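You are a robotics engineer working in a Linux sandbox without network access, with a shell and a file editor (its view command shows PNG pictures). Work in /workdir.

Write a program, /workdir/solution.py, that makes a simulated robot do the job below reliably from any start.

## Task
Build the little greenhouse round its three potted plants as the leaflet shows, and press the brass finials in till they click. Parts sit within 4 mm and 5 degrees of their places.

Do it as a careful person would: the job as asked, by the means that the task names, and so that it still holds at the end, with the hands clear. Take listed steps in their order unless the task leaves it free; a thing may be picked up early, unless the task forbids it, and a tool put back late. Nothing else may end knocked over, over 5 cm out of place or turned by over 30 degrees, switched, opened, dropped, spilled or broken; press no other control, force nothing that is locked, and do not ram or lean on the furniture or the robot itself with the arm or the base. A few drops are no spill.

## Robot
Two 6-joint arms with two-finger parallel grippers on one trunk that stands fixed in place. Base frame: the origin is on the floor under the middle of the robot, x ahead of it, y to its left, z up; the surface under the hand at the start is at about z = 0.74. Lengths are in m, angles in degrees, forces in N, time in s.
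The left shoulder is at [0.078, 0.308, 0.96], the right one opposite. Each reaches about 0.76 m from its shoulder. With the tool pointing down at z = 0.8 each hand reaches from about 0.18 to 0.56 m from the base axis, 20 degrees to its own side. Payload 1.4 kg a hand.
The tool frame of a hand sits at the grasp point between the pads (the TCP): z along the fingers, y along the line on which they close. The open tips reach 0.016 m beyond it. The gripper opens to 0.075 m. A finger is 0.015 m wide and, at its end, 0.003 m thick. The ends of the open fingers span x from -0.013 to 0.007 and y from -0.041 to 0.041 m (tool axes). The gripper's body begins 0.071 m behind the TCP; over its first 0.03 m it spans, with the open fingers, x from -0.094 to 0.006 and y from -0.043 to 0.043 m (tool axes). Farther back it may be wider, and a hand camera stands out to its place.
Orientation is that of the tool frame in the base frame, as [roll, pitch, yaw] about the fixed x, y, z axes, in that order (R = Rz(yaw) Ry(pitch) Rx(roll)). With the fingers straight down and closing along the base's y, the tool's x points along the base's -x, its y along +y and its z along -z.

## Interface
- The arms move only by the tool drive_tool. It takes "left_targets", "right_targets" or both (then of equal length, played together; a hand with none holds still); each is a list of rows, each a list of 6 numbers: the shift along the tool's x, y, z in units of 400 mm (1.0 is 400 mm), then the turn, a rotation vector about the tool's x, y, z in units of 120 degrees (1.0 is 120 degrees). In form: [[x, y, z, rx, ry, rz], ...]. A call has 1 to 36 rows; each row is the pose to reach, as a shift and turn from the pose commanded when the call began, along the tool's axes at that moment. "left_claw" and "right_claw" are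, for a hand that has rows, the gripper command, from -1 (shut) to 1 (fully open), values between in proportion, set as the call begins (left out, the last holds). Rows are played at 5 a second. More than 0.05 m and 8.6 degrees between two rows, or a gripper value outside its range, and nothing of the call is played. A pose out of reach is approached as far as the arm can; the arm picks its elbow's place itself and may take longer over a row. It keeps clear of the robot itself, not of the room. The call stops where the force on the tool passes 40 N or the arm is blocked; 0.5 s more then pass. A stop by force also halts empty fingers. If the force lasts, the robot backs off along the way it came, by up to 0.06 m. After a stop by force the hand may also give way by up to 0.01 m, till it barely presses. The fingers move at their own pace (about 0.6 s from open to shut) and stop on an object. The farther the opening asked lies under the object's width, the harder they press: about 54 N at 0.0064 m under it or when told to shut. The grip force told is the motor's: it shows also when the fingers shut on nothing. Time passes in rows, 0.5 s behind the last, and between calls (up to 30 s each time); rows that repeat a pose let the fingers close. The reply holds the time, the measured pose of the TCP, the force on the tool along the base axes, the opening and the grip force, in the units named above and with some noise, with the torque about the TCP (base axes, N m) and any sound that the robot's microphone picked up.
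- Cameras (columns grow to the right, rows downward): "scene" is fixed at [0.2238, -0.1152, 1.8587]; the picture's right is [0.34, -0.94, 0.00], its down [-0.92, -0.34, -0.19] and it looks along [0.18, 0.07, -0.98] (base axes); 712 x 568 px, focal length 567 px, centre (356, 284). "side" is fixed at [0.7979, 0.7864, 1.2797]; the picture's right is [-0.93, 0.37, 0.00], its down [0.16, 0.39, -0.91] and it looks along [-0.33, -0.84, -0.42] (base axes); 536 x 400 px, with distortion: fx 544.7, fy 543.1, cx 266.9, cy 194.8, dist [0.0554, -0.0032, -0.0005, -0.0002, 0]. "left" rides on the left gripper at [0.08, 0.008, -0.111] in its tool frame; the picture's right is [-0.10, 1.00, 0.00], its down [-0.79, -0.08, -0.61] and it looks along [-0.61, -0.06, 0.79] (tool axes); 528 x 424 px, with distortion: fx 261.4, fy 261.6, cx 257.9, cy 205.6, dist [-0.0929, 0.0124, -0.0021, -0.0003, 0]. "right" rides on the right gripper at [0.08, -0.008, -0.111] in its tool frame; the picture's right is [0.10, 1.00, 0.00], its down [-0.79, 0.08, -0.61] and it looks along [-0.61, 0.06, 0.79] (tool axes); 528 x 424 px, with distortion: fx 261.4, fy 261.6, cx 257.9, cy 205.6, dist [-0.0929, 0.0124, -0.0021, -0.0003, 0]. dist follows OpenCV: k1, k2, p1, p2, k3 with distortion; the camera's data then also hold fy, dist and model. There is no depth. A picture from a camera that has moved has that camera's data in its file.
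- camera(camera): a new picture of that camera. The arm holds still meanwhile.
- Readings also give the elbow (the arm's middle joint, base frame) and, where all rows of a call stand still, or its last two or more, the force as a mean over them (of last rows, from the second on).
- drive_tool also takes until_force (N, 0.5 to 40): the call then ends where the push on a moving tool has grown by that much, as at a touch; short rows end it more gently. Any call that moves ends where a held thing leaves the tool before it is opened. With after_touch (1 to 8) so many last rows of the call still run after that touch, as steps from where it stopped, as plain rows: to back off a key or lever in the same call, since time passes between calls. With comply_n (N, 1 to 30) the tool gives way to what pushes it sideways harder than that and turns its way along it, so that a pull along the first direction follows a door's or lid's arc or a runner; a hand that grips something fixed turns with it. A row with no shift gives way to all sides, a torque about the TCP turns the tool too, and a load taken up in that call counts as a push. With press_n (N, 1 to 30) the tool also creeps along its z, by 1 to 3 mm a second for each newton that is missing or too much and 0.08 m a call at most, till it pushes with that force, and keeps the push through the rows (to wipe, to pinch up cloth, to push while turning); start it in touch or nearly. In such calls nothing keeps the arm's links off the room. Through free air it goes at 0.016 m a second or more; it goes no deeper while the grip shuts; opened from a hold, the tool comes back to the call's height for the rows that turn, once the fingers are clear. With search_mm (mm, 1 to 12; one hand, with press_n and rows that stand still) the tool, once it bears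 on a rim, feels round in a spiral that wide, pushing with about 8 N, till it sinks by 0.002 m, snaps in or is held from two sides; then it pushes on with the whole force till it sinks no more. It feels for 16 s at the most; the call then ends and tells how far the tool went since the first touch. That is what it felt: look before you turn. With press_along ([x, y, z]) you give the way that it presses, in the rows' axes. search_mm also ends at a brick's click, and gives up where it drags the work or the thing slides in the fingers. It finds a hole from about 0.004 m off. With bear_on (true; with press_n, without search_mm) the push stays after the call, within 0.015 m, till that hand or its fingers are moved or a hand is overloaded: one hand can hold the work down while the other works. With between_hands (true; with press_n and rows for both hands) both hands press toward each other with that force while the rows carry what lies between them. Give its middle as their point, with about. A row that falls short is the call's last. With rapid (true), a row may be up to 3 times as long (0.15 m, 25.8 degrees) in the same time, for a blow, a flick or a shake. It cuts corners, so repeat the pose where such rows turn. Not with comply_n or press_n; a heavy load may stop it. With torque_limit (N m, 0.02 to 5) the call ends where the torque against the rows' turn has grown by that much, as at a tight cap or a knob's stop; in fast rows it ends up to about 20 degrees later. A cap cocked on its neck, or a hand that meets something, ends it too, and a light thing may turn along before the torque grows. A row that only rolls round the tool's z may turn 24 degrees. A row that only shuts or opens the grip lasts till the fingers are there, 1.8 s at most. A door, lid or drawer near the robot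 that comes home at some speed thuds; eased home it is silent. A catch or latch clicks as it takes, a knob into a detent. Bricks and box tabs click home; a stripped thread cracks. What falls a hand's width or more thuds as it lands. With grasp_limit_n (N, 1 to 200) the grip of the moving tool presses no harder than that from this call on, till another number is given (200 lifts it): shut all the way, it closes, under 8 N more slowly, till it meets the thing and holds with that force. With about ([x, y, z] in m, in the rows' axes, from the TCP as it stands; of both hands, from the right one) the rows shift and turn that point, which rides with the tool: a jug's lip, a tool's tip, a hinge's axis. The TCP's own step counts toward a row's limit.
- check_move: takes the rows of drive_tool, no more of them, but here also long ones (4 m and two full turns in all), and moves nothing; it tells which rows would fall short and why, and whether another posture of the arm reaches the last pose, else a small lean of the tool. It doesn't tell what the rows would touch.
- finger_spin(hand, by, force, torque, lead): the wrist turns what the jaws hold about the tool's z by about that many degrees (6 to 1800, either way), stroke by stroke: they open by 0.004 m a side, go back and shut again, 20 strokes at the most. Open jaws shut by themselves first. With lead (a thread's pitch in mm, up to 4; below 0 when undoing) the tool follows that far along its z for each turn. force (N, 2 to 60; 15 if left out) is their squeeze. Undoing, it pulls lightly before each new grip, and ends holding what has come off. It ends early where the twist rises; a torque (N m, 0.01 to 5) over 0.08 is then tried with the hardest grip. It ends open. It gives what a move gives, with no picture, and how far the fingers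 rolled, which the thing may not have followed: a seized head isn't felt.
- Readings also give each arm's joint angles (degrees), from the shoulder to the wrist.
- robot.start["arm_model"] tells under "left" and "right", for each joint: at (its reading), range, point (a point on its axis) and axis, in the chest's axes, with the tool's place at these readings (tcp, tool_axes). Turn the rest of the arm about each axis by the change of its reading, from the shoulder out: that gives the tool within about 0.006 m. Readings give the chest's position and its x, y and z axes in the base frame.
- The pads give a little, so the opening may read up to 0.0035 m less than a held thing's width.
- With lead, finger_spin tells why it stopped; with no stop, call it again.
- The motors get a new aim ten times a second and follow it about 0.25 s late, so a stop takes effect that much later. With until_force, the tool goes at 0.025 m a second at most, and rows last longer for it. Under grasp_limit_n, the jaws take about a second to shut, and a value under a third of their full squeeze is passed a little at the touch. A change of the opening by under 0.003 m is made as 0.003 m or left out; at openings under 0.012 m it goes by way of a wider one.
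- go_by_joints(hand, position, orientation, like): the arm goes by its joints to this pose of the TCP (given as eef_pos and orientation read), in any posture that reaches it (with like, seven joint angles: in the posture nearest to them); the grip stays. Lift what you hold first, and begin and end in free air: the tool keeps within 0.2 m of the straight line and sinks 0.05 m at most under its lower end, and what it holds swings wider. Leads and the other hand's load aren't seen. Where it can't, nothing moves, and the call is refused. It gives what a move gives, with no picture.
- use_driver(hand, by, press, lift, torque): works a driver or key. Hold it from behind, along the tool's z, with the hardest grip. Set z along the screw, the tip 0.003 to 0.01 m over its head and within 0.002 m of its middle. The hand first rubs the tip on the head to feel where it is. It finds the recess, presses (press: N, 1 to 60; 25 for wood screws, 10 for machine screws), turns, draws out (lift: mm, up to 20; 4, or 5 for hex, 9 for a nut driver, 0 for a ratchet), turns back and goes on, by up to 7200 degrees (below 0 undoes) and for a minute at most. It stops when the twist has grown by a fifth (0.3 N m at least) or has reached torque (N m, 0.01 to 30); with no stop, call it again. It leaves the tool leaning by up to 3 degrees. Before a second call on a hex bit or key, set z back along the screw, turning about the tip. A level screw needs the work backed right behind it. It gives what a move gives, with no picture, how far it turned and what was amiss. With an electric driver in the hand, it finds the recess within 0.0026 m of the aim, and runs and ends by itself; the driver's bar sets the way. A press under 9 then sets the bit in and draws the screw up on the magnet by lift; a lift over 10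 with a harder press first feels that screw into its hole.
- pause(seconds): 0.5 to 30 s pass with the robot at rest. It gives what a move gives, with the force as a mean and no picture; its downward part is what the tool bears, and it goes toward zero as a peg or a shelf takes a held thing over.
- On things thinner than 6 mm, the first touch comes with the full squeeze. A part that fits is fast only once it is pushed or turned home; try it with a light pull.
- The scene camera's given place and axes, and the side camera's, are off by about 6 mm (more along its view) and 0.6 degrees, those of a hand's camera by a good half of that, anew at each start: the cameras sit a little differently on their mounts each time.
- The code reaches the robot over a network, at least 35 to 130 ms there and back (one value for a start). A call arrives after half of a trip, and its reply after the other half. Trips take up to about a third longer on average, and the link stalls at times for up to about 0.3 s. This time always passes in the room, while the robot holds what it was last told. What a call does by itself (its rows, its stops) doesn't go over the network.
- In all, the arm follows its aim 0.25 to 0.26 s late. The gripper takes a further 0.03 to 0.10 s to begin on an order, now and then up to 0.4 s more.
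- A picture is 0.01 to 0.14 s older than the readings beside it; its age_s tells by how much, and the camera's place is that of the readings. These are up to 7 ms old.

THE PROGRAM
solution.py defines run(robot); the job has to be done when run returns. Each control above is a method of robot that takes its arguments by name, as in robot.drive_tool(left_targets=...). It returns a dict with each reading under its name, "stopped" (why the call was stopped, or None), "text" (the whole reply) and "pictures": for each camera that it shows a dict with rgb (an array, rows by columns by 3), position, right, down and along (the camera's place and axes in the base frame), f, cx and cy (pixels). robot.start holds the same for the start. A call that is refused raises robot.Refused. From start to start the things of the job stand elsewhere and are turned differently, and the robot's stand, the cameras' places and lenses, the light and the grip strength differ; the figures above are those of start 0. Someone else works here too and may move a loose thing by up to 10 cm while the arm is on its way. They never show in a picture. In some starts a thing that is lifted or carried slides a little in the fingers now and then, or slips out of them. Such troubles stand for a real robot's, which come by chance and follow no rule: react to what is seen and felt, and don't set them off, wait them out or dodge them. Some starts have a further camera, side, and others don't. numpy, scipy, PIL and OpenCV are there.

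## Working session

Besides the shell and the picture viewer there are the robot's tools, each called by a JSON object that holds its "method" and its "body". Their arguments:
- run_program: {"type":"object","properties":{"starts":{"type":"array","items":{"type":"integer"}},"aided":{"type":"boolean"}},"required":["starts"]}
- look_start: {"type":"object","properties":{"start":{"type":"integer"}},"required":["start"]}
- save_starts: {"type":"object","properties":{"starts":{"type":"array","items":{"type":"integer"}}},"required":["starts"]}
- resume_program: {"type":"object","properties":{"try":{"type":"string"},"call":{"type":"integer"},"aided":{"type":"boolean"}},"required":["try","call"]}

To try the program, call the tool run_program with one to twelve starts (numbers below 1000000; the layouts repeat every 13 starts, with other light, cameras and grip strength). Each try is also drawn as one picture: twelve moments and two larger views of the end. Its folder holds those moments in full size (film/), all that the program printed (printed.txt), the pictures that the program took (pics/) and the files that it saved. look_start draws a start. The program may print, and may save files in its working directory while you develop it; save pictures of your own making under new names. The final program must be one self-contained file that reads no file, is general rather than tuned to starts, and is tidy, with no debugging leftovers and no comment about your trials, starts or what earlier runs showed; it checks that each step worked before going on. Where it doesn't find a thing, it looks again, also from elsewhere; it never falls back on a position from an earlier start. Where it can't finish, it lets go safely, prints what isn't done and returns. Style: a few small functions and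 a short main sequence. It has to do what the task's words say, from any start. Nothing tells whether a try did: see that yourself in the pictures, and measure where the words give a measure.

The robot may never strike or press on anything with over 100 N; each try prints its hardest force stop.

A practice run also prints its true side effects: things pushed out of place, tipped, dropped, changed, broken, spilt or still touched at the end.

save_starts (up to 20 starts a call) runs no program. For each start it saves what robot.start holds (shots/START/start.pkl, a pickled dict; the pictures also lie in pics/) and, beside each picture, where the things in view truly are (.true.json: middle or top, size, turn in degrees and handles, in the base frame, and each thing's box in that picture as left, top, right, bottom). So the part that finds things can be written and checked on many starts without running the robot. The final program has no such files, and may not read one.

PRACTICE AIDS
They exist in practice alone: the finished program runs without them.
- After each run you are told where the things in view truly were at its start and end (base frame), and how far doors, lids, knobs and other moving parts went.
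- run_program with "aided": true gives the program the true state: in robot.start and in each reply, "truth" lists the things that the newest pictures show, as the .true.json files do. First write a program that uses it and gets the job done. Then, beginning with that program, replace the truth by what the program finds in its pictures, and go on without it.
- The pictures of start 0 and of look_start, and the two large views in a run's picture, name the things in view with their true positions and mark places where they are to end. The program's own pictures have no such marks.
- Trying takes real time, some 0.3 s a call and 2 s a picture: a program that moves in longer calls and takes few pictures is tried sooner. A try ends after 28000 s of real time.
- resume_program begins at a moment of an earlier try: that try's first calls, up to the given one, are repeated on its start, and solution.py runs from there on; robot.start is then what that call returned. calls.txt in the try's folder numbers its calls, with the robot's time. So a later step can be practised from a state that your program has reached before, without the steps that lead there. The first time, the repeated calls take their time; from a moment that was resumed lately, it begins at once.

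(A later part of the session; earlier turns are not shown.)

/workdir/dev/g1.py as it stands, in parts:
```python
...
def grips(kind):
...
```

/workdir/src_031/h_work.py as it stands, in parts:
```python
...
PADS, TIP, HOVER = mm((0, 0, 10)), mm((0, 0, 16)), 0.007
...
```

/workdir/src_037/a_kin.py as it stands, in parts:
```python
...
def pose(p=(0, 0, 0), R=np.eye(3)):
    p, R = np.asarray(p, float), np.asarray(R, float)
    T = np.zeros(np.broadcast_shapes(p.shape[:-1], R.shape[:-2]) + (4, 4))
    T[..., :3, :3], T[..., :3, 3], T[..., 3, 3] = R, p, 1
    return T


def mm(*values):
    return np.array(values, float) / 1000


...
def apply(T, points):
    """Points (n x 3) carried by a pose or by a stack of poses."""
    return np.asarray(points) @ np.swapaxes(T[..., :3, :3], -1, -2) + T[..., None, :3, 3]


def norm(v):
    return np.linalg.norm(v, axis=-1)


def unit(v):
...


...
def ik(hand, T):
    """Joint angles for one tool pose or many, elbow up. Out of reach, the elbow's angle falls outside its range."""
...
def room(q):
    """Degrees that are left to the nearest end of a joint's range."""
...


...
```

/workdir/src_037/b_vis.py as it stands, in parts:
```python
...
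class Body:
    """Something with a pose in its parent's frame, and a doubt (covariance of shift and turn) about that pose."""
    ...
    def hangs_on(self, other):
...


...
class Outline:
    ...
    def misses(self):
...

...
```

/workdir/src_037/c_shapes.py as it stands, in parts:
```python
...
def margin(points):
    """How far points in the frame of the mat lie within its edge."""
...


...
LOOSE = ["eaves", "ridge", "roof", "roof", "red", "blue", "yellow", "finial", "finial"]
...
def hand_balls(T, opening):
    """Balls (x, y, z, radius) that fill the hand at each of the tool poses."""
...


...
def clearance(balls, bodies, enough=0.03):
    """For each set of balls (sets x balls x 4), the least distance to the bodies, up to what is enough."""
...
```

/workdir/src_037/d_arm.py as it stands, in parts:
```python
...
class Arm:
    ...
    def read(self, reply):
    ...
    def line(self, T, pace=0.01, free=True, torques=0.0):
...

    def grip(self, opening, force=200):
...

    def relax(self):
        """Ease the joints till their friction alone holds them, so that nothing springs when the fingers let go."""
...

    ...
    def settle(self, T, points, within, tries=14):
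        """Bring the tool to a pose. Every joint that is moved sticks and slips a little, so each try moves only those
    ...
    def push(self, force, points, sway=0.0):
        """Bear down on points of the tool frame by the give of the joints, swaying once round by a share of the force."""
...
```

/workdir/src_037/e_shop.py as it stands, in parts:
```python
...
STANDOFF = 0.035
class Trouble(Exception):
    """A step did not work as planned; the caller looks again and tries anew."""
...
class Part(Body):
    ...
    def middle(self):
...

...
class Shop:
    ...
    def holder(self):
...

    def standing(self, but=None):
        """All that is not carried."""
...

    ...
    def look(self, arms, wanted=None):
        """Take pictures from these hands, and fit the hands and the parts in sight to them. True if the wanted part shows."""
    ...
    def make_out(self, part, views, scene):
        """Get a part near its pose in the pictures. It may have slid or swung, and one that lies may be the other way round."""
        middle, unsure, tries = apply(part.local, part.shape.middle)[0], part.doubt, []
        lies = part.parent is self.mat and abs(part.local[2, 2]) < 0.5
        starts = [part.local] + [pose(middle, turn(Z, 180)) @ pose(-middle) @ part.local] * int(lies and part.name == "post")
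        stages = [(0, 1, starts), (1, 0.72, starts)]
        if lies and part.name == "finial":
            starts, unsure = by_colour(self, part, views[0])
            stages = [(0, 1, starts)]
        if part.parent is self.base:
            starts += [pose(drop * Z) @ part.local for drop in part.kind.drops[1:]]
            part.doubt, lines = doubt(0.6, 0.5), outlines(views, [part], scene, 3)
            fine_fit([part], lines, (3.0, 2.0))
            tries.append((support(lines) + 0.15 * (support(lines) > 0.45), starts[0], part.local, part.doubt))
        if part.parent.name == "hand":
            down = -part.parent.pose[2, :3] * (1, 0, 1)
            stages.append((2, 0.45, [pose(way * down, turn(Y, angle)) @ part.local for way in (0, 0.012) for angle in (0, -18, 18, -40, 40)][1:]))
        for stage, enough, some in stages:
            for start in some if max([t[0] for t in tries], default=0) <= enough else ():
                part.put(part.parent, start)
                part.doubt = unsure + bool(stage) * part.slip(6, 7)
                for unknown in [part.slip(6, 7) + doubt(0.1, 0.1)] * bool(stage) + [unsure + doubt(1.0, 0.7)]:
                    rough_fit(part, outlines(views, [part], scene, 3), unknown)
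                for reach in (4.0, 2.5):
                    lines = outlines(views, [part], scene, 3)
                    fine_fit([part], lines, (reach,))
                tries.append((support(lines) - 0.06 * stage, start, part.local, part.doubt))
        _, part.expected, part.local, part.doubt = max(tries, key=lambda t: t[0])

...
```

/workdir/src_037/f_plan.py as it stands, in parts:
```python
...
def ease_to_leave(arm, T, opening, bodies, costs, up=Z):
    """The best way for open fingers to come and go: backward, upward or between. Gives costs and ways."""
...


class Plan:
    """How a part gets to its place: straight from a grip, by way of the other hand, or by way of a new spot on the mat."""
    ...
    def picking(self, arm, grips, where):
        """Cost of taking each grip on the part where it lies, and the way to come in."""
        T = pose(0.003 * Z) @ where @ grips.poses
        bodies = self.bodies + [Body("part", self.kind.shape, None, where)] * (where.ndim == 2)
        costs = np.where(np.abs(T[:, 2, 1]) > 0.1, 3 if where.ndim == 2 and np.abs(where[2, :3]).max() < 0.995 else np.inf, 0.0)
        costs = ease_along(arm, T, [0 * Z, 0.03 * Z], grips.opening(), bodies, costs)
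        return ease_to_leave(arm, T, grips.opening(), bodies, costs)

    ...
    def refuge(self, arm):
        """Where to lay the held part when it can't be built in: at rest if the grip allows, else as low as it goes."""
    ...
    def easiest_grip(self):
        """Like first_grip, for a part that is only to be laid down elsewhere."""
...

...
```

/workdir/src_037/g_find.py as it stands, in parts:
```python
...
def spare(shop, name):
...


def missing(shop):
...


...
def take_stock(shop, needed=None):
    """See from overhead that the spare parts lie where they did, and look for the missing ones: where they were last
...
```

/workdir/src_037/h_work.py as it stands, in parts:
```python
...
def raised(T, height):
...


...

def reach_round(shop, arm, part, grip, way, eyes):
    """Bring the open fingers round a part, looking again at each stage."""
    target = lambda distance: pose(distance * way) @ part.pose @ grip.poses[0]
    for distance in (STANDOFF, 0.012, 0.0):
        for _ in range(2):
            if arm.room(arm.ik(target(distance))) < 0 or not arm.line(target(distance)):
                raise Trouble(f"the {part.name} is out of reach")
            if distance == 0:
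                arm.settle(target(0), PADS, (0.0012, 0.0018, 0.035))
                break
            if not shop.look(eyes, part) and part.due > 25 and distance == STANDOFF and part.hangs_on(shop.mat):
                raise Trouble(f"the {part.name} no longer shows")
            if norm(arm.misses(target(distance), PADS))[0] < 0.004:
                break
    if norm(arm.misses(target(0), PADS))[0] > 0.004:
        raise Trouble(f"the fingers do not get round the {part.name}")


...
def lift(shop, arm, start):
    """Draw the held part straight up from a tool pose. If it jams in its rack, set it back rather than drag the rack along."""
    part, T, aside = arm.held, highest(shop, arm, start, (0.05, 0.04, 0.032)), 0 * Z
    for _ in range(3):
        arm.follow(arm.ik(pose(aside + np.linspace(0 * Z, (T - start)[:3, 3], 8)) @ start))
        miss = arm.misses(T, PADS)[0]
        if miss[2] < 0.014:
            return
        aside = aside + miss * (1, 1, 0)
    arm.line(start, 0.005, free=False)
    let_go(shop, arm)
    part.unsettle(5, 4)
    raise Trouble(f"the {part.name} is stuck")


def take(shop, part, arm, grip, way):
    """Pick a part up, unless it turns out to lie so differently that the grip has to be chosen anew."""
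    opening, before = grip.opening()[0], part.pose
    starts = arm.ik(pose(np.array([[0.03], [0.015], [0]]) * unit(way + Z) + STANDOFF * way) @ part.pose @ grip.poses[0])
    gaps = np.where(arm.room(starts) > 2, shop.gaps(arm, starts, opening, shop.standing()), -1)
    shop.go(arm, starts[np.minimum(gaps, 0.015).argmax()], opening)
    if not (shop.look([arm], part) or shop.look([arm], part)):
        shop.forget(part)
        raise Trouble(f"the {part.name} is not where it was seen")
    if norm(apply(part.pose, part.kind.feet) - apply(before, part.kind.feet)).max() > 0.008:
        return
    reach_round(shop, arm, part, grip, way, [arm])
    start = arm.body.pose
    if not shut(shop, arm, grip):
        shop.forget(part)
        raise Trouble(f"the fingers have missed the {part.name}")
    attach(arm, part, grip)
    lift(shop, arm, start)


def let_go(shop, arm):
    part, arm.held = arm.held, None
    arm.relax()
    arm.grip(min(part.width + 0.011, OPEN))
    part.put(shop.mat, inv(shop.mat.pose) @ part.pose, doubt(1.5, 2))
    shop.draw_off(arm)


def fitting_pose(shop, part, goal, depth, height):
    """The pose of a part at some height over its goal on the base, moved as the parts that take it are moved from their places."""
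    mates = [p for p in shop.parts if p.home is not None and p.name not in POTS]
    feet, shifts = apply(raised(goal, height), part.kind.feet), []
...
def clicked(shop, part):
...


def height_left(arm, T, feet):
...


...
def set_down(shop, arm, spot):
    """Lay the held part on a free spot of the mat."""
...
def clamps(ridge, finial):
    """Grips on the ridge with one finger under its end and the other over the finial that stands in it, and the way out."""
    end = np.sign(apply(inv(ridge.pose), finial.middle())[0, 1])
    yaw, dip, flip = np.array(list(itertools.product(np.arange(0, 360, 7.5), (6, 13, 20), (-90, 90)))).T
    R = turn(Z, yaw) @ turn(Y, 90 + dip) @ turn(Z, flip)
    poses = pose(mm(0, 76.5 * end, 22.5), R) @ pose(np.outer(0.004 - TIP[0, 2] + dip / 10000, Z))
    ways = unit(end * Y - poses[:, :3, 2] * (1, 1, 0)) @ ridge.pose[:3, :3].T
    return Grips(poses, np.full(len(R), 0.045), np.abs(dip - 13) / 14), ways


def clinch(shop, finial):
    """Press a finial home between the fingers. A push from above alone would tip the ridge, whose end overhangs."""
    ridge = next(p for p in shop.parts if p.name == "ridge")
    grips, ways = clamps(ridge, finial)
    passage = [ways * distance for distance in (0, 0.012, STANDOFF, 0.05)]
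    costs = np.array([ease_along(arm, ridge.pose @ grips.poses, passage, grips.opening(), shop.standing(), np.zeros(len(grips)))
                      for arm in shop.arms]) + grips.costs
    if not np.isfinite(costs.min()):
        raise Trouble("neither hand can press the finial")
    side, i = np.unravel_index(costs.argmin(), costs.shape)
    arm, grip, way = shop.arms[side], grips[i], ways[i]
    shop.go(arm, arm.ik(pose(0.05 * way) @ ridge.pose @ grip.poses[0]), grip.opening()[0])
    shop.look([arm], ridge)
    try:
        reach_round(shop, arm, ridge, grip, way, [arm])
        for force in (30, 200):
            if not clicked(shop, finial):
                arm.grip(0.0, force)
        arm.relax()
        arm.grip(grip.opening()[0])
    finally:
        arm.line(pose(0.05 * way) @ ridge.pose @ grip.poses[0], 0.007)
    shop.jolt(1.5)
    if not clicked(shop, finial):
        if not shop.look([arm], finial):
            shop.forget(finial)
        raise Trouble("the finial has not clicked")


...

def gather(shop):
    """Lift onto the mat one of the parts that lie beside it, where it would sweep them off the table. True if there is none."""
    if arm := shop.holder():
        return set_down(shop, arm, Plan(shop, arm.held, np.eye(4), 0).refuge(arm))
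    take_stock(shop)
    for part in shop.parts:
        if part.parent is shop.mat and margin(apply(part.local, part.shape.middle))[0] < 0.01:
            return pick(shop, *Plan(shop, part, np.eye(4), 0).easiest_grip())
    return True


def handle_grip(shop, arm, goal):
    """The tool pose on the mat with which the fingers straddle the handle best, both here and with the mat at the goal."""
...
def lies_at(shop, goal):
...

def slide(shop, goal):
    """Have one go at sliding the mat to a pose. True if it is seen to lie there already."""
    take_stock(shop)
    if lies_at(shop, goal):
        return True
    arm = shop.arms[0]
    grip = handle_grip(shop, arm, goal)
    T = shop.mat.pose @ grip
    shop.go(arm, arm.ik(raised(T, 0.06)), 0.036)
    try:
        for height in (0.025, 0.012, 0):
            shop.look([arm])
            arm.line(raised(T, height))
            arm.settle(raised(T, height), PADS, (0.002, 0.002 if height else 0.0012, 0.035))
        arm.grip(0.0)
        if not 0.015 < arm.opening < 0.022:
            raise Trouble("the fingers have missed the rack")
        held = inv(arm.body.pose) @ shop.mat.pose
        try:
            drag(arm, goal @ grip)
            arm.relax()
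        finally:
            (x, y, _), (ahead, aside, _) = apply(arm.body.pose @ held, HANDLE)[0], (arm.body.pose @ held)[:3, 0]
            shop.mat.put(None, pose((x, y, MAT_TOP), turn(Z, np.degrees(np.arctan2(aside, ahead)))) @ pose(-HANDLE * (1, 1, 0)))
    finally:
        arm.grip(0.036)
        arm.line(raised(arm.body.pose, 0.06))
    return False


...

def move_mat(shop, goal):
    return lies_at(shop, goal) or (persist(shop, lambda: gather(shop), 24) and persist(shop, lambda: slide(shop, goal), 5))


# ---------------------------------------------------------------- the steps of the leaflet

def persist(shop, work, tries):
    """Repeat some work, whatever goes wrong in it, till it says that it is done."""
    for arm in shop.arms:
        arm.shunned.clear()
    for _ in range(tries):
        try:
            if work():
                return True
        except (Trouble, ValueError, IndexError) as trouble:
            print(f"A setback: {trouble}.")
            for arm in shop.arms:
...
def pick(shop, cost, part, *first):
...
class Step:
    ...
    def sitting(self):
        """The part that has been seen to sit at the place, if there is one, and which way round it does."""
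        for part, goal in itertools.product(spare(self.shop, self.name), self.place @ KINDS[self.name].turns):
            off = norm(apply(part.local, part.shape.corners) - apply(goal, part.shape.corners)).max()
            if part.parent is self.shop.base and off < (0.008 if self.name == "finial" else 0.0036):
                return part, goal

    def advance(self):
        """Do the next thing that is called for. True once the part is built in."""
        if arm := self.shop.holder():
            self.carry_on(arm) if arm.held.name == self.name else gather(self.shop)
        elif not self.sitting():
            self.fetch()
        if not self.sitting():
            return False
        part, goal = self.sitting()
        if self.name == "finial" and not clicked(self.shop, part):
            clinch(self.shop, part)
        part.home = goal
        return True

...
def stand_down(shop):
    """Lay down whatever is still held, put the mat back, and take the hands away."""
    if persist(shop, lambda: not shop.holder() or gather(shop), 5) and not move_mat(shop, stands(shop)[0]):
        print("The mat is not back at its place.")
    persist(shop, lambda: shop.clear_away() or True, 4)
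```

```bash
cd /workdir && cat src/g_find.py src/c_shapes.py
```

```text
# ---------------------------------------------------------------- finding the kit and its loose parts

def camera_pose(picture):
    return pose(picture["position"], np.array([picture["right"], picture["down"], picture["along"]]).T)


def level_grid(low, high, height, grain):
    x, y = np.meshgrid(*(np.arange(a, b + grain / 2, grain) for a, b in zip(low, high)), indexing="ij")
    return np.stack([x, y, np.full(x.shape, height)], -1)


def from_above(bodies, reach, grain):
    """The height and material of some bodies, seen from straight above on a square grid."""
    half = np.ceil(reach / grain) * grain
    grid = level_grid((-half, -half), (half, half), 0.0, grain)
    depth, material, _ = cast(bodies, 20 * Z, unit(grid.reshape(-1, 3) - 20 * Z))
    return 20 - depth.reshape(grid.shape[:2]), material.reshape(grid.shape[:2])


def scene_view(shop):
    return View(shop.picture("scene"), shop.overhead)


def find_kit(shop, picture):
    """Place the mat, and the scene camera with it. False if the picture does not bear it out."""
    shop.overhead = Body("scene camera")
    shop.overhead.put(None, camera_pose(picture), doubt((6, 6, 10), 0.6))
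    view, grid = View(picture, shop.overhead), level_grid((-0.1, -0.9), (1.2, 0.9), MAT_TOP, 0.004)
    tone = sample(view.tones, view.project(grid))
    green = np.clip((-0.12 - tone[..., 1]) / 0.1, 0, 1).astype(np.float32)
    found = []
    for yaw in range(-12, 13, 3):
        shop.mat.put(None, pose(R=turn(Z, yaw)))
        material = from_above([shop.mat, shop.base], 0.48, 0.004)[1]
        mat = (material == MATERIAL["mat"]).astype(np.float32)
        score = cv2.filter2D(green, -1, 2 * mat - cv2.dilate(mat, np.ones((35, 35))), borderType=cv2.BORDER_CONSTANT)
        found.append((score.max(), yaw, grid.reshape(-1, 3)[score.argmax()]))
    _, yaw, middle = max(found, key=lambda f: f[0])
    shop.mat.put(None, pose(middle, turn(Z, yaw)), doubt((15, 15, 0.3), (0.02, 0.02, 3)))
    shop.room.put(None, shop.mat.pose)
    shop.parts = [Part(name, shop.mat, pose(place), doubt(0.8, 0.8)) for name, place in RACKED]
    for reaches in ((6.0, 4.0), (3.0, 2.0)):
        lines = outlines([view], [shop.mat, shop.base] + shop.parts, shop.everything())
        fine_fit([shop.mat, shop.overhead], lines, reaches)
        shop.room.put(None, shop.mat.pose)
    return support([o for o in lines if o.body is shop.base]) > 0.4


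def lying(shape, x, y, R):
    """The pose of a part that lies in this attitude with its middle over a point, and the doubt about it."""
    corners = (shape.corners - shape.middle) @ R.T + (x, y, 0)
    under = corners[corners[:, 2] < corners[:, 2].min() + 0.002]
    on, beside = margin(np.array([x, y])) > 0.003, margin(under).max() < 0
    height, unsure = (0, 0.5) if on else (-TABLE_DEPTH, 0.7) if beside else (-TABLE_DEPTH / 2, 4)
    axes = np.kron(np.eye(2), R.T)
    spread = doubt((3, 3, unsure), (2 * unsure, 2 * unsure, np.degrees(0.005 / norm(shape.high - shape.low))))
    return pose((x, y, height - corners[:, 2].min()), R) @ pose(-shape.middle), axes @ spread @ axes.T


def evidence(shop, view, grid, materials):
    """For some materials, how much more the picture looks like them than like the bare mat or table, from 0 to 1."""
    origin, points = view.eye.pose[:3, 3], apply(shop.mat.pose, grid)
    uv = view.project(points)
    coarse = points[::2, ::2]
    behind = cast(shop.everything(), origin, unit(coarse.reshape(-1, 3) - origin))[1].reshape(coarse.shape[:2])
    behind = np.kron(behind, np.ones((2, 2), int))[:len(grid), :grid.shape[1]]
    behind[~view.inside(uv) | (apply(inv(view.eye.pose), points)[..., 2] < 0)] = MATERIAL["clutter"]
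    tone = sample(view.tones, uv)
    mat, table = behind == MATERIAL["mat"], np.isin(behind, (MATERIAL["table"], MATERIAL["unknown"]))
    usual = [np.median(tone[ground], 0) if ground.sum() > 200 else TONES[MATERIAL[name]]
             for ground, name in ((mat, "mat"), (behind == MATERIAL["table"], "table"))]
    near = [cv2.dilate(ground.astype(np.uint8), np.ones((5, 5))) > 0 for ground in (mat, table)]
    free, found = cv2.erode((mat | table).astype(np.uint8), np.ones((2, 2))), {}
    for m in materials:
        glinting = m == MATERIAL["brass"]
        weights = (0.25 if glinting else 1, 1, 1)
        bare = np.min([np.where(n, norm((tone - colour) * weights), 9) for n, colour in zip(near, usual)], 0)
        off = norm((tone - usual[0] + TONES[MATERIAL["mat"]] - TONES[m]) * weights)
        share = 0.8 * bare ** 2 / (bare ** 2 + off ** 2 + 0.0025) * np.exp(-8 * off ** 2) if glinting else bare / (bare + off + 0.03)
        found[m] = (free * share).astype(np.float32)
    return found


def candidates(shop, view, name, R, count, area=mm((-300, -460), (260, 560)), grain=0.002):
    """The places in an area where a part in this attitude looks most likely from above, as (score, x, y, attitude)."""
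    kind = KINDS[name]
    reach = norm(kind.shape.high - kind.shape.middle) + 0.008
    height, material = from_above([Body(name, kind.shape, None, lying(kind.shape, 0, 0, R)[0])], reach, grain / 2)
    there = np.isfinite(height).astype(np.uint8)
    ring = np.subtract(*(cv2.dilate(there, np.ones((1 + round(width / grain),) * 2)) for width in (0.024, 0.008)))
    sizes = {m: np.sqrt(np.sum(material == m)) for m in np.unique(material[there > 0])}
    stencils = {m: 4 * ((material == m) / size ** 2 - ring / ring.sum()) * size / sum(sizes.values()) for m, size in sizes.items()}
    grid = level_grid(*area, np.median(height[there > 0]) - 0.008 * (name in POTS), grain)
    grid[..., 2] -= TABLE_DEPTH * (margin(grid) < 0)
    likely = evidence(shop, view, grid, sizes)
    yaws = np.arange(0, 360 / len(kind.turns) if R[2, 2] > 0.99 else 360, np.degrees(2 * grain / reach))
    scores = np.zeros((len(yaws),) + grid.shape[:2], np.float32)
    for (i, yaw), m in itertools.product(enumerate(yaws), sizes):
        spin = cv2.getRotationMatrix2D((len(there) // 2,) * 2, yaw, 1)
        stencil = cv2.warpAffine(cv2.GaussianBlur(stencils[m], (3, 3), 0), spin, there.shape)[::2, ::2]
        scores[i] += cv2.filter2D(likely[m], -1, stencil, borderType=cv2.BORDER_CONSTANT)
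    best, yaw, found = scores.max(0), yaws[scores.argmax(0)], []
    ground = apply(shop.mat.pose, grid.reshape(-1, 3) * (1, 1, 0) + 0.005 * Z)
    gaps = [body.shape.distance(apply(inv(body.pose), ground)).reshape(best.shape) for body in (shop.mat, shop.room)]
    best[(np.min(gaps, 0) < 0.004) | (np.min(gaps, 0) > 0.0145)] = 0  # in a rack or behind the leaflet, or off the table
    for _ in range(count):
        i = np.unravel_index(best.argmax(), best.shape)
        found.append((best[i], *grid[i][:2], turn(Z, yaw[i]) @ R))
        best[norm(grid - grid[i]) < 0.015] = 0
    return found


def by_colour(shop, finial, view):
    """Poses to try for a lying finial, with their doubt. Its edges alone mislead on the brown table, so its colour gives the lead."""
    known, middle = finial.local, apply(finial.local, finial.shape.middle)[0]
    finial.local = pose(-Z)
    score, x, y, R = candidates(shop, view, "finial", FLAT, 1, middle[:2] + mm((-40, -40), (40, 40)), 0.001)[0]
    finial.local = known
    if score < 0.3:
        return [known], finial.doubt
    (one, unsure), (other, _) = (lying(finial.shape, x, y, turn(Z, yaw) @ R) for yaw in (0, 180))
    return [one, other] + [known] * int(finial.doubt[2, 2] < 0.002 ** 2), unsure / 4


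def sightings(shop, view, name):
    """Parts of this name that a view may show, lying about or standing in a berth, each with its merit."""
    kind, close, found = KINDS[name], view.eye is not shop.overhead, []
    guesses = [(score, Part(name, shop.mat, *lying(kind.shape, x, y, attitude))) for R in kind.rests[:1 + close]
               for score, x, y, attitude in candidates(shop, view, name, R, 5)]
    guesses += [(None, Part(name, parent, place, doubt(1.5, 1.5))) for what, parent, place in shop.berths if what == name and close]
    taken = 2 * [p.middle() for p in shop.parts] + [apply(shop.mat.pose, spot)[0] for spot in shop.mirages]
    for score, part in guesses:
        if close and part.parent is shop.mat and outlines([view], [part], shop.everything() + [part], 2):
            shop.make_out(part, [view], shop.everything() + [part])
        lines = outlines([view], [part], shop.everything() + [part], 2)
        if lines and sum(norm(part.middle() - place) < 0.012 for place in taken) < 2:
            fine_fit([part], lines, (2.5, 2.0))
            part.put(part.parent, part.local, part.doubt)
            borne, others = support(lines), [body for body in shop.standing() if body is not shop.room]
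            part.plain = 0 if close else borne
            if score is None:
                found.append((2.5 * (borne - 0.45), part))
            elif borne > (0.4 if name == "finial" else 0.5) * close and clearance(carried(pose(0.005 * Z) @ part.pose, kind.balls)[None], others)[0] > -0.005:
                found.append((score * (0.4 + borne) + 0.5 * max(borne - 0.7, 0) * (name != "finial"), part))
    return found


def search(shop, view, least):
    """Add to the known parts the missing ones that a view shows, the plainest first. Gives them with their merits."""
    names, found = missing(shop), []
    while names:
        rivals = set(names) & set(POTS) if names[0] in POTS else names[:1]
        merit, part = max([s for name in sorted(rivals) for s in sightings(shop, view, name)], key=lambda s: s[0], default=(0, None))
        if merit > least:
            shop.parts.append(part)
            found.append((merit, part))
            names.remove(part.name)
        else:
            names = [name for name in names if name not in rivals]
    return found


def fit_mount(shop, arm):
    """Find how a hand's camera sits from where it sees the fingers."""
    shots = []
    for opening in (OPEN, 0.02):
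        arm.grip(opening)
        shots.append((shop.view(arm), hand_bodies(arm.opening)))
    for _, (palm, *_) in shots:
        palm.put(None, arm.body.pose)
    arm.eye.put(arm.body, MOUNTS[arm.hand], doubt(2.5, 0.25))
    for reaches in ((7.0, 4.0), (3.0, 2.0)):
        fine_fit([arm.eye], [o for view, hand in shots for o in outlines([view], hand[1:], hand)], reaches)


def get_bearings(shop, arm):
    """Learn an arm's errors by looking at the kit from a few sides."""
    for i, middle in enumerate([mm(-20, 60 * SIDE[arm.hand], 20), mm(-90, 200, 20), mm(-40, 0, 20)]):
        shop.watch(arm, apply(shop.mat.pose, middle + mm((-90, -120, 0), (90, 120, 0), (-90, 120, 0), (90, -120, 0))), near=0.3 - 0.03 * i)
        if i == 0:
            fit_mount(shop, arm)
        shop.look([arm])
    shop.park(arm)


def spare(shop, name):
    return [p for p in shop.parts if p.name == name and p.home is None]


def missing(shop):
    return list((Counter(LOOSE + [name for name, _ in RACKED]) - Counter(p.name for p in shop.parts)).elements())


def peer(shop, spot):
    """Search round a spot of the mat with a hand camera."""
    points = apply(shop.mat.pose, spot + np.c_[0.08 * SQUARE, np.zeros(4)])
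    for arm in shop.arms[::1 if points[:, 1].mean() > 0 else -1]:
        if missing(shop) and shop.watch(arm, points, near=0.22, steep=0.9):
            shop.look([arm])
            return search(shop, shop.view(arm), 0.25)


def follow_leads(shop):
    while shop.leads:
        peer(shop, shop.leads.pop())


def take_stock(shop, needed=None):
    """See from overhead that the spare parts lie where they did, and look for the missing ones: where they were last
    known to be, from overhead, and at last all over the mat."""
    follow_leads(shop)
    shop.clear_away()
    view = scene_view(shop)
    for body, reach in ((shop.mat, 6), (shop.mat, 20), (shop.base, 10)):
        refind(body, [b for b in [shop.mat, shop.base] + shop.parts if b.hangs_on(body)], [view], shop.everything(), sliding(reach))
    for part in [p for p in shop.parts if p.name in LOOSE and p.home is None]:
        before, part.plain = part.plain, support(outlines([view], [part], shop.everything(), 2))
        if part.plain < 0.75 * before - 0.15:
            shop.forget(part)
    for merit, part in search(shop, view, 0.1):
        if merit < 0.3:
            shop.forget(part)
            shop.berths.append((part.name, shop.mat, part.local))
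    follow_leads(shop)
    if missing(shop) != shop.given_up or (needed and not spare(shop, needed)):
        for y, x in itertools.product((420, 270, 120, -30, -180, -330), (-180, 10)):
            peer(shop, mm(x, y, 0))
        shop.mirages = [] if missing(shop) else shop.mirages
    shop.given_up = missing(shop)


def survey(shop):
    for arm in shop.arms:
        arm.sync()
        arm.travel(np.array([arm.q, shop.resting(arm)]))
    if not any(find_kit(shop, shop.picture("scene")) for _ in range(3)):
        raise Trouble("the kit is not in sight")
    search(shop, scene_view(shop), 0.3)
    for arm in shop.arms:
        get_bearings(shop, arm)


# ---------------------------------------------------------------- the kit: measures in mm, about the middle of the base on the mat

SQUARE, ROUND = rectangle(-1, 1, -1, 1), circle(0, 0, 1, 24)
BOTH = (-1, 1)
CORNERS = [(46 * a, 80 * b) for a in BOTH for b in BOTH]
UPRIGHT, FLAT = np.eye(3), turn(Y, 90)
MAT_TOP, TABLE_DEPTH, ROOF_PITCH = 0.749, 0.009, 31.8


def mat_shape():
    outline = rectangle(-215, 145, -400, 400)
    racks = [block(10, 365, 220, 34, 0, 17, "wood"), block(-162.5, 365, 81, 30, 0, 9, "wood")]
    racks += [block(x + 4.95 * s, 225, 6, 70, 0, 16, "wood") for x in (110, 58, 6, -46) for s in BOTH]
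    racks += [block(x + 6.35 * s, 225, 6, 80, 0, 10, "wood") for x in (-105, -165) for s in BOTH]
    return Shape([slab(outline, -0.1, 0, "mat"), slab(outline, -9, -0.1, "wood")] + racks)


def margin(points):
    """How far points in the frame of the mat lie within its edge."""
    return (mm(180, 400) - np.abs(points[..., :2] - mm(-35, 0))).min(-1)


def base_shape():
    holes = [block(x, y, 9, 9, 21, 21.05, "hole") for x, y in CORNERS]
    rings = [slab(circle(0, y, radius, 24), low, high, material) for y in (-48, 0, 48)
             for radius, low, high, material in ((21.6, 21, 22.6, "grey"), (16.5, 22.6, 22.65, "wood"))]
    return Shape([block(0, 0, 132, 200, 0, 21, "wood")] + holes + rings)


def pot_shape(colour, plant):
    return Shape(turned([(0, 15), (38, 21.2)], colour, ROUND) + [slab(ROUND * 18.7, 38, 38.05, "hole")]
                 + turned([(38, 15), (50, 18), (59, 9)], plant, circle(0, 0, 1, 8)))


def post_shape():
    quarters = [block(5.35 * a, 5.35 * b, 7.3, 7.3, 16, 115.7, "white") for a in BOTH for b in BOTH]
    tenons = [(0, 3.2), (2, 4.6), (16, 4.6)], [(115.7, 4.6), (130, 4.6), (132, 3.2)]
    return Shape(quarters + [block(0, 0, 9.2, 9.2, 16, 115.7, "hole")] + [s for t in tenons for s in turned(t, "white", SQUARE)])


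def pane_shape(width, mullions):
    sides = [block(0, s * (width - 6.4) / 2, 2.6, 6.4, 0, 99, "frame") for s in BOTH]
    rails = [block(0, 0, 2.6, width - 12.8, z, z + 4, "frame") for z in (0, 95)]
    return Shape(sides + rails + [block(0, y, 2.6, 2, 4, 95, "frame") for y in mullions] + [block(0, 0, 2.4, width, 0, 99, "glass")])


def eaves_shape():
    bars = [block(46 * s, 0, 24, 184, 0, 12, "white") for s in BOTH] + [block(0, 73.5 * s, 68, 37, 0, 12, "white") for s in BOTH]
    holes = [block(x, y, 10, 10, -0.05, 12.05, "hole") for x, y in CORNERS]
    return Shape(bars + holes + [block(0, 66 * s, 51, 6.2, 12, 12.05, "hole") for s in BOTH])


def gable_shape():
    solids = [block(0, 0, 6, 48, 0, 10, "white"), block(0, 0, 6, 13.6, 10, 44, "white"), slab(circle(0, 27, 7.5), -3.05, 3.05, "frame", 0)]
    for s in BOTH:
        solids += [slab([(6.8 * s, 10), (61.5 * s, 10), (61.5 * s, 19.7), (6.8 * s, 53.6)], -3, 3, "white", 0),
                   block(0, 64.75 * s, 6, 6.5, 10, 24.6, "white")]
    return Shape(solids)


def ridge_shape():
    ends = [block(0, 77.5 * s, 12, 15, 0, 4, "white") for s in BOTH] + [block(0, 76 * s, 4.6, 4.6, 18, 18.05, "hole") for s in BOTH]
    return Shape([block(0, 0, 12, 170, 4, 18, "white"), block(0, 0, 12, 124, 0, 4, "white")] + ends)


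def finial_shape():
    return Shape(turned([(0, 1.5), (1, 1.9), (8, 1.9), (8, 5.4), (9.5, 5.4), (11, 3), (15, 6), (23, 6), (27, 1.9), (34, 0.6)], "brass"))


def roof_shape():
    frame = [block(0, 78 * s, 58, 4, 0, 2.8, "frame") for s in BOTH] + [block(27 * s, 0, 4, 152, 0, 2.8, "frame") for s in BOTH]
    frame += [block(0, 26 * s, 50, 2, 0, 2.8, "frame") for s in BOTH]
    return Shape(frame + turned([(2.8, 4), (9, 4), (9, 6.1), (18, 6.1)], "brass") + [block(0, 0, 58, 160, 0, 2.6, "glass")])


def surroundings():
    """The table, the leaning leaflet and the things beside the mat, as far as the arms have to keep off them."""
    leaflet = slab([(155, -9), (450, -9), (450, 260), (330, 260)], -400, 340, "paper", 1)
    neighbours = [slab(rectangle(-20, 500, 425, 900), -9, 45, "glass"), slab(rectangle(-20, 500, 530, 900), -9, 215, "glass")]
    return Shape([slab(rectangle(-260, 500, -408, 1200), -45, -9, "table"), leaflet] + neighbours)


TRUNK = Shape([slab(rectangle(-120, 158, -435, 435), 770, 868, "clutter"), block(0, 0, 150, 150, 0, 1700, "clutter")]
              + [slab(circle(60, 300 * s, 55, 8), 860, 1000, "clutter") for s in BOTH])


class Kind:
    """A sort of part: its shape, how many turns about its z leave it as it is, the points by which it meets its place,
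    its pinches (point, closing axis, width, how far the tips go past the point, cost), and the attitudes in which it can lie."""

    def __init__(self, shape, turns, feet, pinches, rests, spacing=9, drops=(0,), leeway=0.7, force=5, slots=(), spread=18):
        self.rests, self.leeway, self.force, self.slots, self.spread = rests, leeway / 1000, force, slots, spread / 1000
        self.shape, self.turns = shape, pose(R=turn(Z, np.arange(turns) * 360 / turns))
        self.feet, self.pinches, self.drops = mm(*feet), pinches, mm(*drops)
        steps = [np.linspace(a, b, int((b - a) * 1000 / spacing) + 2) for a, b in zip(shape.low, shape.high)]
        grid = np.array(list(itertools.product(*steps)))
        points = np.vstack([grid[shape.distance(grid) < 0.0005], shape.corners[::max(1, len(shape.corners) // 40)]])
        self.balls = np.c_[points, np.full(len(points), 0.002)]


def pane_kind(width, mullions):
    top = [((0, y, z), X, 3, 8, (y / 40) ** 2 + (z - 88) / 12) for y in np.arange(0, width / 2 - 10, 12) for z in (88, 95, 99)]
    side = [((0, width / 2 - 9, z), X, 3, 8, 1) for z in (30, 55, 80)]
    return Kind(pane_shape(width, mullions), 2, [(0, s * width / 2, 0) for s in BOTH], top + side, [FLAT], 14, (0, 9, 18), force=4, slots=(0.1,))


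POTS = {"blue": "aloe", "red": "moss", "yellow": "houseleek"}
KINDS = {colour: Kind(pot_shape(colour, plant), 24, [(0, 0, 0)], [((0, 0, 33), Y, 41, 9, 0)], [UPRIGHT, turn(Y, 81)], leeway=1.2, force=2)
         for colour, plant in POTS.items()}
KINDS.update(
    post=Kind(post_shape(), 4, [(0, 0, 0)], [((0, 0, z), Y, 18, bite, abs(z - 80) / 70 + (13 - bite) / 5)
                                             for z in (35, 55, 75, 92, 106) for bite in (13, 8)], [FLAT], force=9),
    wide=pane_kind(150, (-25, 25)),
    narrow=pane_kind(82, (0,)),
    eaves=Kind(eaves_shape(), 2, [(x, y, 0) for x, y in CORNERS],
               [((46, y, 7), X, 24, 5, abs(y) / 50) for y in (-36, -18, 0, 18, 36)]
               + [((x, 73.5, 7), Y, 37, 5, 0.4 + abs(x) / 50) for x in (-15, 0, 15)], [UPRIGHT], 12),
    gable=Kind(gable_shape(), 2, [(0, 24 * s, 0) for s in BOTH],
               [((0, y, z), X, 6, 9, y / 30) for y, z in ((0, 32), (12, 38), (26, 31), (45, 21))] + [((0, 0, 2), Y, 48, 3, 1)],
               [FLAT], leeway=0.4),
    ridge=Kind(ridge_shape(), 2, [(0, 66 * s, 0) for s in BOTH],
               [((0, y, 11), X, 12, 7, y / 45) for y in (0, 20, 45, 72)] + [((0, 25, 9), Z, 18, 5, 1)], [UPRIGHT, FLAT], leeway=0.5),
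    finial=Kind(finial_shape(), 24, [(0, 0, 0)], [((0, 0, 19), Y, 12, 4, 0), ((0, 0, 0), Y, 4, 3.5, 4)],
                [FLAT], drops=(2,), leeway=0.4, spread=12),
    roof=Kind(roof_shape(), 2, [(29 * a, 66 * b, 0) for a in BOTH for b in BOTH],
              [((0, 0, 14), turn(Z, a) @ X, 12, 6, 0) for a in range(0, 180, 15)]
              + [((x, 71, 1.4), Z, 3, 8, 1.5) for x in (-12, 12)] + [((20, y, 1.4), Z, 3, 8, 1) for y in (-50, 50)], [UPRIGHT], 14, force=2))


def roof_place(side):
    slope = turn(Y, side * ROOF_PITCH)
    return pose(mm(61.2 * side, 0, 143) - slope @ mm(29 * side, 0, 0), slope)


# The leaflet's steps in order: what goes where, and how far above its place a part comes free.
STEPS = [("red", pose(mm(0, 0, 21)), 4), ("blue", pose(mm(0, 48, 21)), 4), ("yellow", pose(mm(0, -48, 21)), 4)]
STEPS += [("post", pose(mm(x, y, 5)), 16) for x, y in ((46, -80), (-46, -80), (46, 80), (-46, 80))]
STEPS += [("wide", pose(mm(46 * s, 0, 21)), 116) for s in (1, -1)]
STEPS += [("narrow", pose(mm(0, 80 * s, 21), turn(Z, 90)), 116) for s in BOTH]
STEPS += [("eaves", pose(mm(0, 0, 121)), 16)]
STEPS += [("gable", pose(mm(0, 66 * s, 123), turn(Z, 90)), 10) for s in BOTH]
STEPS += [("ridge", pose(mm(0, 0, 163)), 14)]
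STEPS += [("finial", pose(mm(0, 76 * s, 173)), 8) for s in BOTH]
STEPS += [("roof", roof_place(s), 8) for s in (1, -1)]

RACKED = [("post", mm(x, 365, 1)) for x in (-80, -20, 40, 100)]
RACKED += [(kind, mm(x, 225, 0)) for kind, xs in (("wide", (110, 58)), ("narrow", (6, -46)), ("gable", (-105, -165))) for x in xs]
LOOSE = ["eaves", "ridge", "roof", "roof", "red", "blue", "yellow", "finial", "finial"]

# ---------------------------------------------------------------- the hand and arm: what they hide and what they may touch

# Sections of a finger along the tool's z: its extent in x, and its inner and outer face beyond half the opening.
FINGER = np.array([[16, -5.3, 5.2, 0, 2.7], [6, -14.5, 5.2, -0.1, 4.2], [-6, -25.8, 5.2, 0.5, 6.5], [-18, -36.5, 5.2, 1.2, 9.8],
                   [-30, -48.5, 5.2, 2, 15.3], [-42, -67, 5.2, 2.7, 20.4], [-52, -86, 5.2, 3.3, 24.1], [-62, -90, 5.2, 3.5, 27]])
OPEN, PADS, TIP = 0.075, mm((0, 0, 10)), mm((0, 0, 16))


def finger_balls():
    rows = []
    for z, count in ((14.6, 3), (8, 4), (0, 4), (-8, 5), (-18, 5), (-29, 5), (-41, 5), (-53, 6)):
        low, high, inner, outer = (np.interp(-z, -FINGER[:, 0], column) for column in FINGER.T[1:])
        radius = (outer - inner) / 2
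        rows += [(x, inner + radius, z, radius) for x in np.linspace(low + radius, high - radius, count)]
    return np.array(rows) / 1000


FINGER_BALLS = finger_balls()
PALM_BALLS = np.array([(x, y, -76, 14) for x in (-81, -56, -32, -7) for y in (-34, -11, 11, 34)]
                      + [(-44, 0, z, 34) for z in (-110, -140)] + [(x, 0, -121, 10) for x in (5, 25, 45, 65)] + [(86, 0, -119, 21)]) / 1000
LINK_BALLS = {1: mm((0, 0, 130, 50), (0, 0, 200, 50), (0, 0, 264, 55)),
              2: mm((60, 0, 60, 48), (120, 0, 60, 42), (180, 0, 60, 42), (245, 0, 60, 45)),
              3: mm((40, 0, 45, 38), (74, 0, 50, 38), (74, 0, 0, 38))}


def finger_shape(side):
    sections = [np.insert(rectangle(low, high, side * inner, side * outer), 2, z, 1) for z, low, high, inner, outer in FINGER]
    return Shape([(a, b, "finger") for a, b in zip(sections, sections[1:])])


FINGERS = [finger_shape(s) for s in BOTH]
PALM = Shape([block(-44, 0, 102, 96, -92, -60, "clutter"), slab(circle(-44, 0, 34, 8), -170, -92, "clutter"),
              block(30, 0, 90, 16, -129, -115, "clutter"), block(87, 0, 30, 40, -137, -116, "clutter")])
LINKS = {1: Shape([block(0, 0, 80, 90, 0, 300, "clutter")]), 2: Shape([block(125, 0, 320, 76, 20, 100, "clutter")]),
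         3: Shape([block(55, 0, 110, 72, -36, 86, "clutter")])}
MOUNTS = {"left": pose(mm(80, 8, -111), rot(np.radians([-28.4, -31.35, 91.8]))),
          "right": pose(mm(80, -8, -111), rot(np.radians([-30.5, -27.7, 81.15])))}


def carried(T, balls):
    centres = apply(T, balls[..., :3])
    return np.concatenate([centres, np.broadcast_to(balls[..., 3:], centres.shape[:-1] + (1,))], -1)


def hand_balls(T, opening):
    """Balls (x, y, z, radius) that fill the hand at each of the tool poses."""
    finger = FINGER_BALLS + np.asarray(opening)[..., None, None] * (0, 0.5, 0, 0)
    return np.concatenate([carried(T, finger), carried(T, finger * (1, -1, 1, 1)), carried(T, PALM_BALLS)], -2)


def hand_bodies(opening=OPEN):
    palm = Body("hand", PALM)
    return [palm] + [Body("finger", shape, palm, pose(s * opening / 2 * Y)) for s, shape in zip(BOTH, FINGERS)]


def clearance(balls, bodies, enough=0.03):
    """For each set of balls (sets x balls x 4), the least distance to the bodies, up to what is enough."""
    flat = balls.reshape(-1, 4)
    gaps = np.full(len(flat), enough)
    reach = flat[:, 3] + enough
    for body in bodies:
        T, shape = body.pose, body.shape
        middle, half = apply(T, shape.middle)[0], np.abs(T[:3, :3]) @ (shape.high - shape.middle)
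        near = np.flatnonzero(np.abs(flat[:, 2] - middle[2]) < half[2] + reach)
        for axis in (1, 0):
            near = near[np.abs(flat[near, axis] - middle[axis]) < half[axis] + reach[near]]
        for some in np.array_split(near, len(near) // 20000 + 1) if len(near) else ():
            gaps[some] = np.minimum(gaps[some], shape.distance(apply(inv(T), flat[some, :3])) - flat[some, 3])
    return gaps.reshape(balls.shape[:-1]).min(-1)
```

```bash
cd /workdir && python - <<'EOF'
import re
def sub(path, old, new, count=1):
    s = open(path).read()
    assert s.count(old) >= 1, (path, old)
    open(path, "w").write(s.replace(old, new, count))

h = "src/h_work.py"
sub(h, '''def reach_round(shop, arm, part, grip, way, eyes):
    """Bring the open fingers round a part, looking again at each stage."""
    target = lambda distance: pose(distance * way) @ part.pose @ grip.poses[0]
    for distance in (STANDOFF, 0.012, 0.0):
        for _ in range(2):
            if arm.room(arm.ik(target(distance))) < 0 or not arm.line(target(distance)):
                raise Trouble(f"the {part.name} is out of reach")
            if distance == 0:
                arm.settle(target(0), PADS, (0.0012, 0.0018, 0.035))
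                break
            if not shop.look(eyes, part) and part.due > 25 and distance == STANDOFF and part.hangs_on(shop.mat):
                raise Trouble(f"the {part.name} no longer shows")
            if norm(arm.misses(target(distance), PADS))[0] < 0.004:
                break
    if norm(arm.misses(target(0), PADS))[0] > 0.004:
        raise Trouble(f"the fingers do not get round the {part.name}")
''', '''def straddle(shop, part, grip):
    """The tool pose for a grip, set off along its closing line where a finger would come close to what is beside the part."""
    shifts = np.linspace(-0.005, 0.005, 11) * (part.parent is shop.mat)
    poses = part.pose @ grip.poses[0] @ pose(np.outer(shifts, Y))
    gaps = clearance(hand_balls(raised(poses, 0.003), grip.opening()[0]), shop.standing(but=part), 0.004)
    return poses[(np.minimum(gaps, grip.spread / 2 + 0.0025 - np.abs(shifts)) - 0.2 * np.abs(shifts)).argmax()]


def reach_round(shop, arm, part, grip, way, eyes):
    """Bring the open fingers round a part, looking again at each stage."""
    target = lambda distance: pose(distance * way) @ straddle(shop, part, grip)

    def approach(distance, pace):
        if arm.room(arm.ik(target(distance))) < 0 or not arm.line(target(distance), pace):
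            raise Trouble(f"the {part.name} is out of reach")

    for distance in (STANDOFF, 0.012):
        for _ in range(2):
            approach(distance, 0.01)
            if not shop.look(eyes, part) and part.due > 25 and distance == STANDOFF and part.hangs_on(shop.mat):
                raise Trouble(f"the {part.name} no longer shows")
            if norm(arm.misses(target(distance), PADS))[0] < 0.004:
                break
    arm.settle(target(0.012), PADS, (grip.spread / 2 - 0.0048, 0.004, 0.06), 6)
    approach(0, 0.004)
    arm.settle(target(0), PADS, (0.0012, 0.0018, 0.035))
    if norm(arm.misses(target(0), PADS))[0] > 0.004:
        raise Trouble(f"the fingers do not get round the {part.name}")
''')
sub(h, "        if miss[2] < 0.014:\n", "        if miss[2] < (0.024 if part.name in LOOSE else 0.014):\n")
sub(h, "apply(before, part.kind.feet)).max() > 0.008:", "apply(before, part.kind.feet)).max() > (0.004 if part.name == \"finial\" else 0.008):")

sub(h, '''np.arange(0, 360, 7.5), (6, 13, 20), (-90, 90)))).T
''', '''np.arange(0, 360, 7.5), (4, 8, 12, 17), (-90, 90)))).T
''')
sub(h, '''    poses = pose(mm(0, 76.5 * end, 22.5), R) @ pose(np.outer(0.004 - TIP[0, 2] + dip / 10000, Z))
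''', '''    edge = 1 / np.maximum(np.abs(np.cos(np.radians(yaw))) / 6, np.abs(np.sin(np.radians(yaw))) / 9)
    square = np.degrees(edge / 44)  # the dip at which the lower pad, on the ridge's edge, faces the finial's tip
    poses = pose(mm(0, 76.5 * end, 21.5), R) @ pose(np.outer(0.004 - TIP[0, 2] + dip / 10000, Z))
''')
sub(h, "np.abs(dip - 13) / 14), ways", "((dip - 0.8 * square) / 6) ** 2), ways")
sub(h, '''        for force in (30, 200):
            if not clicked(shop, finial):
                arm.grip(0.0, force)
        arm.relax()
''', '''        arm.relax()
        before = arm.body.pose
        for force in (30, 200):
            if not clicked(shop, finial):
                arm.grip(0.0, force)
        if height_left(arm, before, PADS) > 0.0008 or not clicked(shop, finial):
            arm.push(5, PADS)
        arm.relax()
''')

sub(h, '''def gather(shop):
    """Lift onto the mat one of the parts that lie beside it, where it would sweep them off the table. True if there is none."""
    if arm := shop.holder():
        return set_down(shop, arm, Plan(shop, arm.held, np.eye(4), 0).refuge(arm))
    take_stock(shop)
    for part in shop.parts:
        if part.parent is shop.mat and margin(apply(part.local, part.shape.middle))[0] < 0.01:
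            return pick(shop, *Plan(shop, part, np.eye(4), 0).easiest_grip())
    return True


''', '''def lay_aside(shop):
    """Lay on the mat what a hand holds. True if both hands are empty already."""
    if not (arm := shop.holder()):
        return True
    set_down(shop, arm, Plan(shop, arm.held, np.eye(4), 0).refuge(arm))


''')
sub(h, '''def slide(shop, goal):
    """Have one go at sliding the mat to a pose. True if it is seen to lie there already."""
    take_stock(shop)
    if lies_at(shop, goal):
        return True
    arm = shop.arms[0]
''', '''def slide(shop, goal):
    """Have one go at sliding the mat to a pose."""
    arm = shop.arms[0]
''')
sub(h, '''        arm.line(raised(arm.body.pose, 0.06))
    return False
''', '''        arm.line(raised(arm.body.pose, 0.06))
''')
sub(h, '''def move_mat(shop, goal):
    return lies_at(shop, goal) or (persist(shop, lambda: gather(shop), 24) and persist(shop, lambda: slide(shop, goal), 5))
''', '''def move_mat(shop, goal):
    """Get the mat to a pose. Parts that it would sweep off the table are lifted onto it first."""
    def advance():
        if not lay_aside(shop):
            return False
        take_stock(shop)
        if lies_at(shop, goal):
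            return True
        beside = [p for p in shop.parts if p.parent is shop.mat and margin(apply(p.local, p.shape.middle))[0] < 0.01]
        if beside and goal[0, 3] < shop.mat.pose[0, 3]:
            pick(shop, *Plan(shop, beside[0], np.eye(4), 0).easiest_grip())
        else:
            slide(shop, goal)

    return lies_at(shop, goal) or persist(shop, advance, 24)
''')
sub(h, "else gather(self.shop)", "else lay_aside(self.shop)")
sub(h, "lambda: not shop.holder() or gather(shop), 5)", "lambda: lay_aside(shop), 5)")
sub(h, '''            off = norm(apply(part.local, part.shape.corners) - apply(goal, part.shape.corners)).max()
''', '''            weights = (0.6, 0.6, 1) if part.kind.slots else 1  # a pane leans with the posts
            off = norm((apply(part.local, part.shape.corners) - apply(goal, part.shape.corners)) * weights).max()
''')

sub("src/f_plan.py", '''        bodies = self.bodies + [Body("part", self.kind.shape, None, where)] * (where.ndim == 2)
''', '''        small = self.name == "finial"  # the fingers may straddle it off-centre
        opening = grips.opening() - 0.008 * small
        bodies = self.bodies + [Body("part", self.kind.shape, None, where)] * (where.ndim == 2 and not small)
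''')
sub("src/f_plan.py", '''[0 * Z, 0.03 * Z], grips.opening(), bodies, costs)
        return ease_to_leave(arm, T, grips.opening(), bodies, costs)''', '''[0 * Z, 0.03 * Z], opening, bodies, costs)
        return ease_to_leave(arm, T, opening, bodies, costs)''')

sub("src/e_shop.py", '''int(lies and part.name == "post")''', '''int(lies and part.name in ("post", "finial"))''')
sub("src/e_shop.py", '''        if lies and part.name == "finial":
''', '''        if lies and part.name == "finial" and margin(middle) < 0.015 and unit(views[0].eye.pose[:3, 3] - part.middle())[2] > 0.6:
''')

sub("src/g_find.py", '''    if missing(shop) != shop.given_up or (needed and not spare(shop, needed)):
        for y, x''', '''    for _ in range(2 if missing(shop) != shop.given_up or (needed and not spare(shop, needed)) else 0):
        for y, x''')
EOF
cat dev/q15.py | head -60; cat dev/q13.py | head -40; ls; ls tries 2>/dev/null | tail -5
```

```text
exec(open('/workdir/dev/rp.py').read().split("if __name__=='__main__':\n    run=")[0])
tiles=[];S=250
for a in sys.argv[1:]:
    r,n=a.split(':');run=glob.glob('/workdir/runs/'+r+'*')[0]
    shop,views,part=replay(run,int(n));v=views[0];c=v.project(part.middle()[None])[0];h=int(30*v.focal[0]/1000/norm(part.middle()-v.eye.pose[:3,3])*norm(part.shape.high-part.shape.low)/.038)
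    o=overlay(v,[part],shop.everything(),4);t=cv2.resize(cv2.getRectSubPix(o,(8*h,8*h),tuple(c*4)),(S,S),interpolation=cv2.INTER_AREA);cv2.putText(t,n,(5,20),0,.6,(0,255,255),2);tiles.append(t)
tiles+=[0*tiles[0]]*(-len(tiles)%6)
cv2.imwrite('/tmp/a.jpg',np.vstack([np.hstack(tiles[i:i+6]) for i in range(0,len(tiles),6)]))
src=open('/workdir/dev/q2.py').read();exec(src.replace('A,B=eval(sys.argv[1]);PU=eval(sys.argv[2])','').split("if __name__=='__main__' and sys.argv[0].endswith('q2")[0])
for k in (0,1,3,4,9):
  for st in (0,1):
    shop=layout(k);shop.parts=[];shop.mat.put(None,stands(shop)[st]);s=f'L{k} st{st}'
    for name,place,_ in STEPS[:15]: shop.parts.append(Part(name,shop.base,place,doubt(1,1)))
    ridge=shop.parts[-1]
    for name,place,_ in STEPS[15:17]:
        f=Part(name,shop.base,pose(.002*Z)@place,doubt(1,1));shop.parts.append(f);grips,ways=clamps(ridge,f);passage=[ways*d for d in (0,.012,STANDOFF,.05)]
        for arm in shop.arms:
            c=ease_along(arm,ridge.pose@grips.poses,passage,grips.opening(),shop.standing(),np.zeros(len(grips)))+grips.costs;i=c.argmin()
            s+=f' | {arm.hand[0]} {c[i]:.1f} yaw{i//6*7.5:.0f} dip{(6,13,20)[i//2%3]} {np.degrees(arm.ik(ridge.pose@grips.poses[i])).round().astype(int)}'
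    for name,place,_ in STEPS[17:]: shop.parts.append(Part(name,shop.base,place,doubt(1,1)))
    print(s,handle_grip(shop,shop.arms[0],stands(shop)[1-st])[:3,0].round(1))
dev
log.txt
pics
runs
shots
solution.py
src
src_023
src_028
src_030
src_031
src_032
src_036
src_037
start0
v
```

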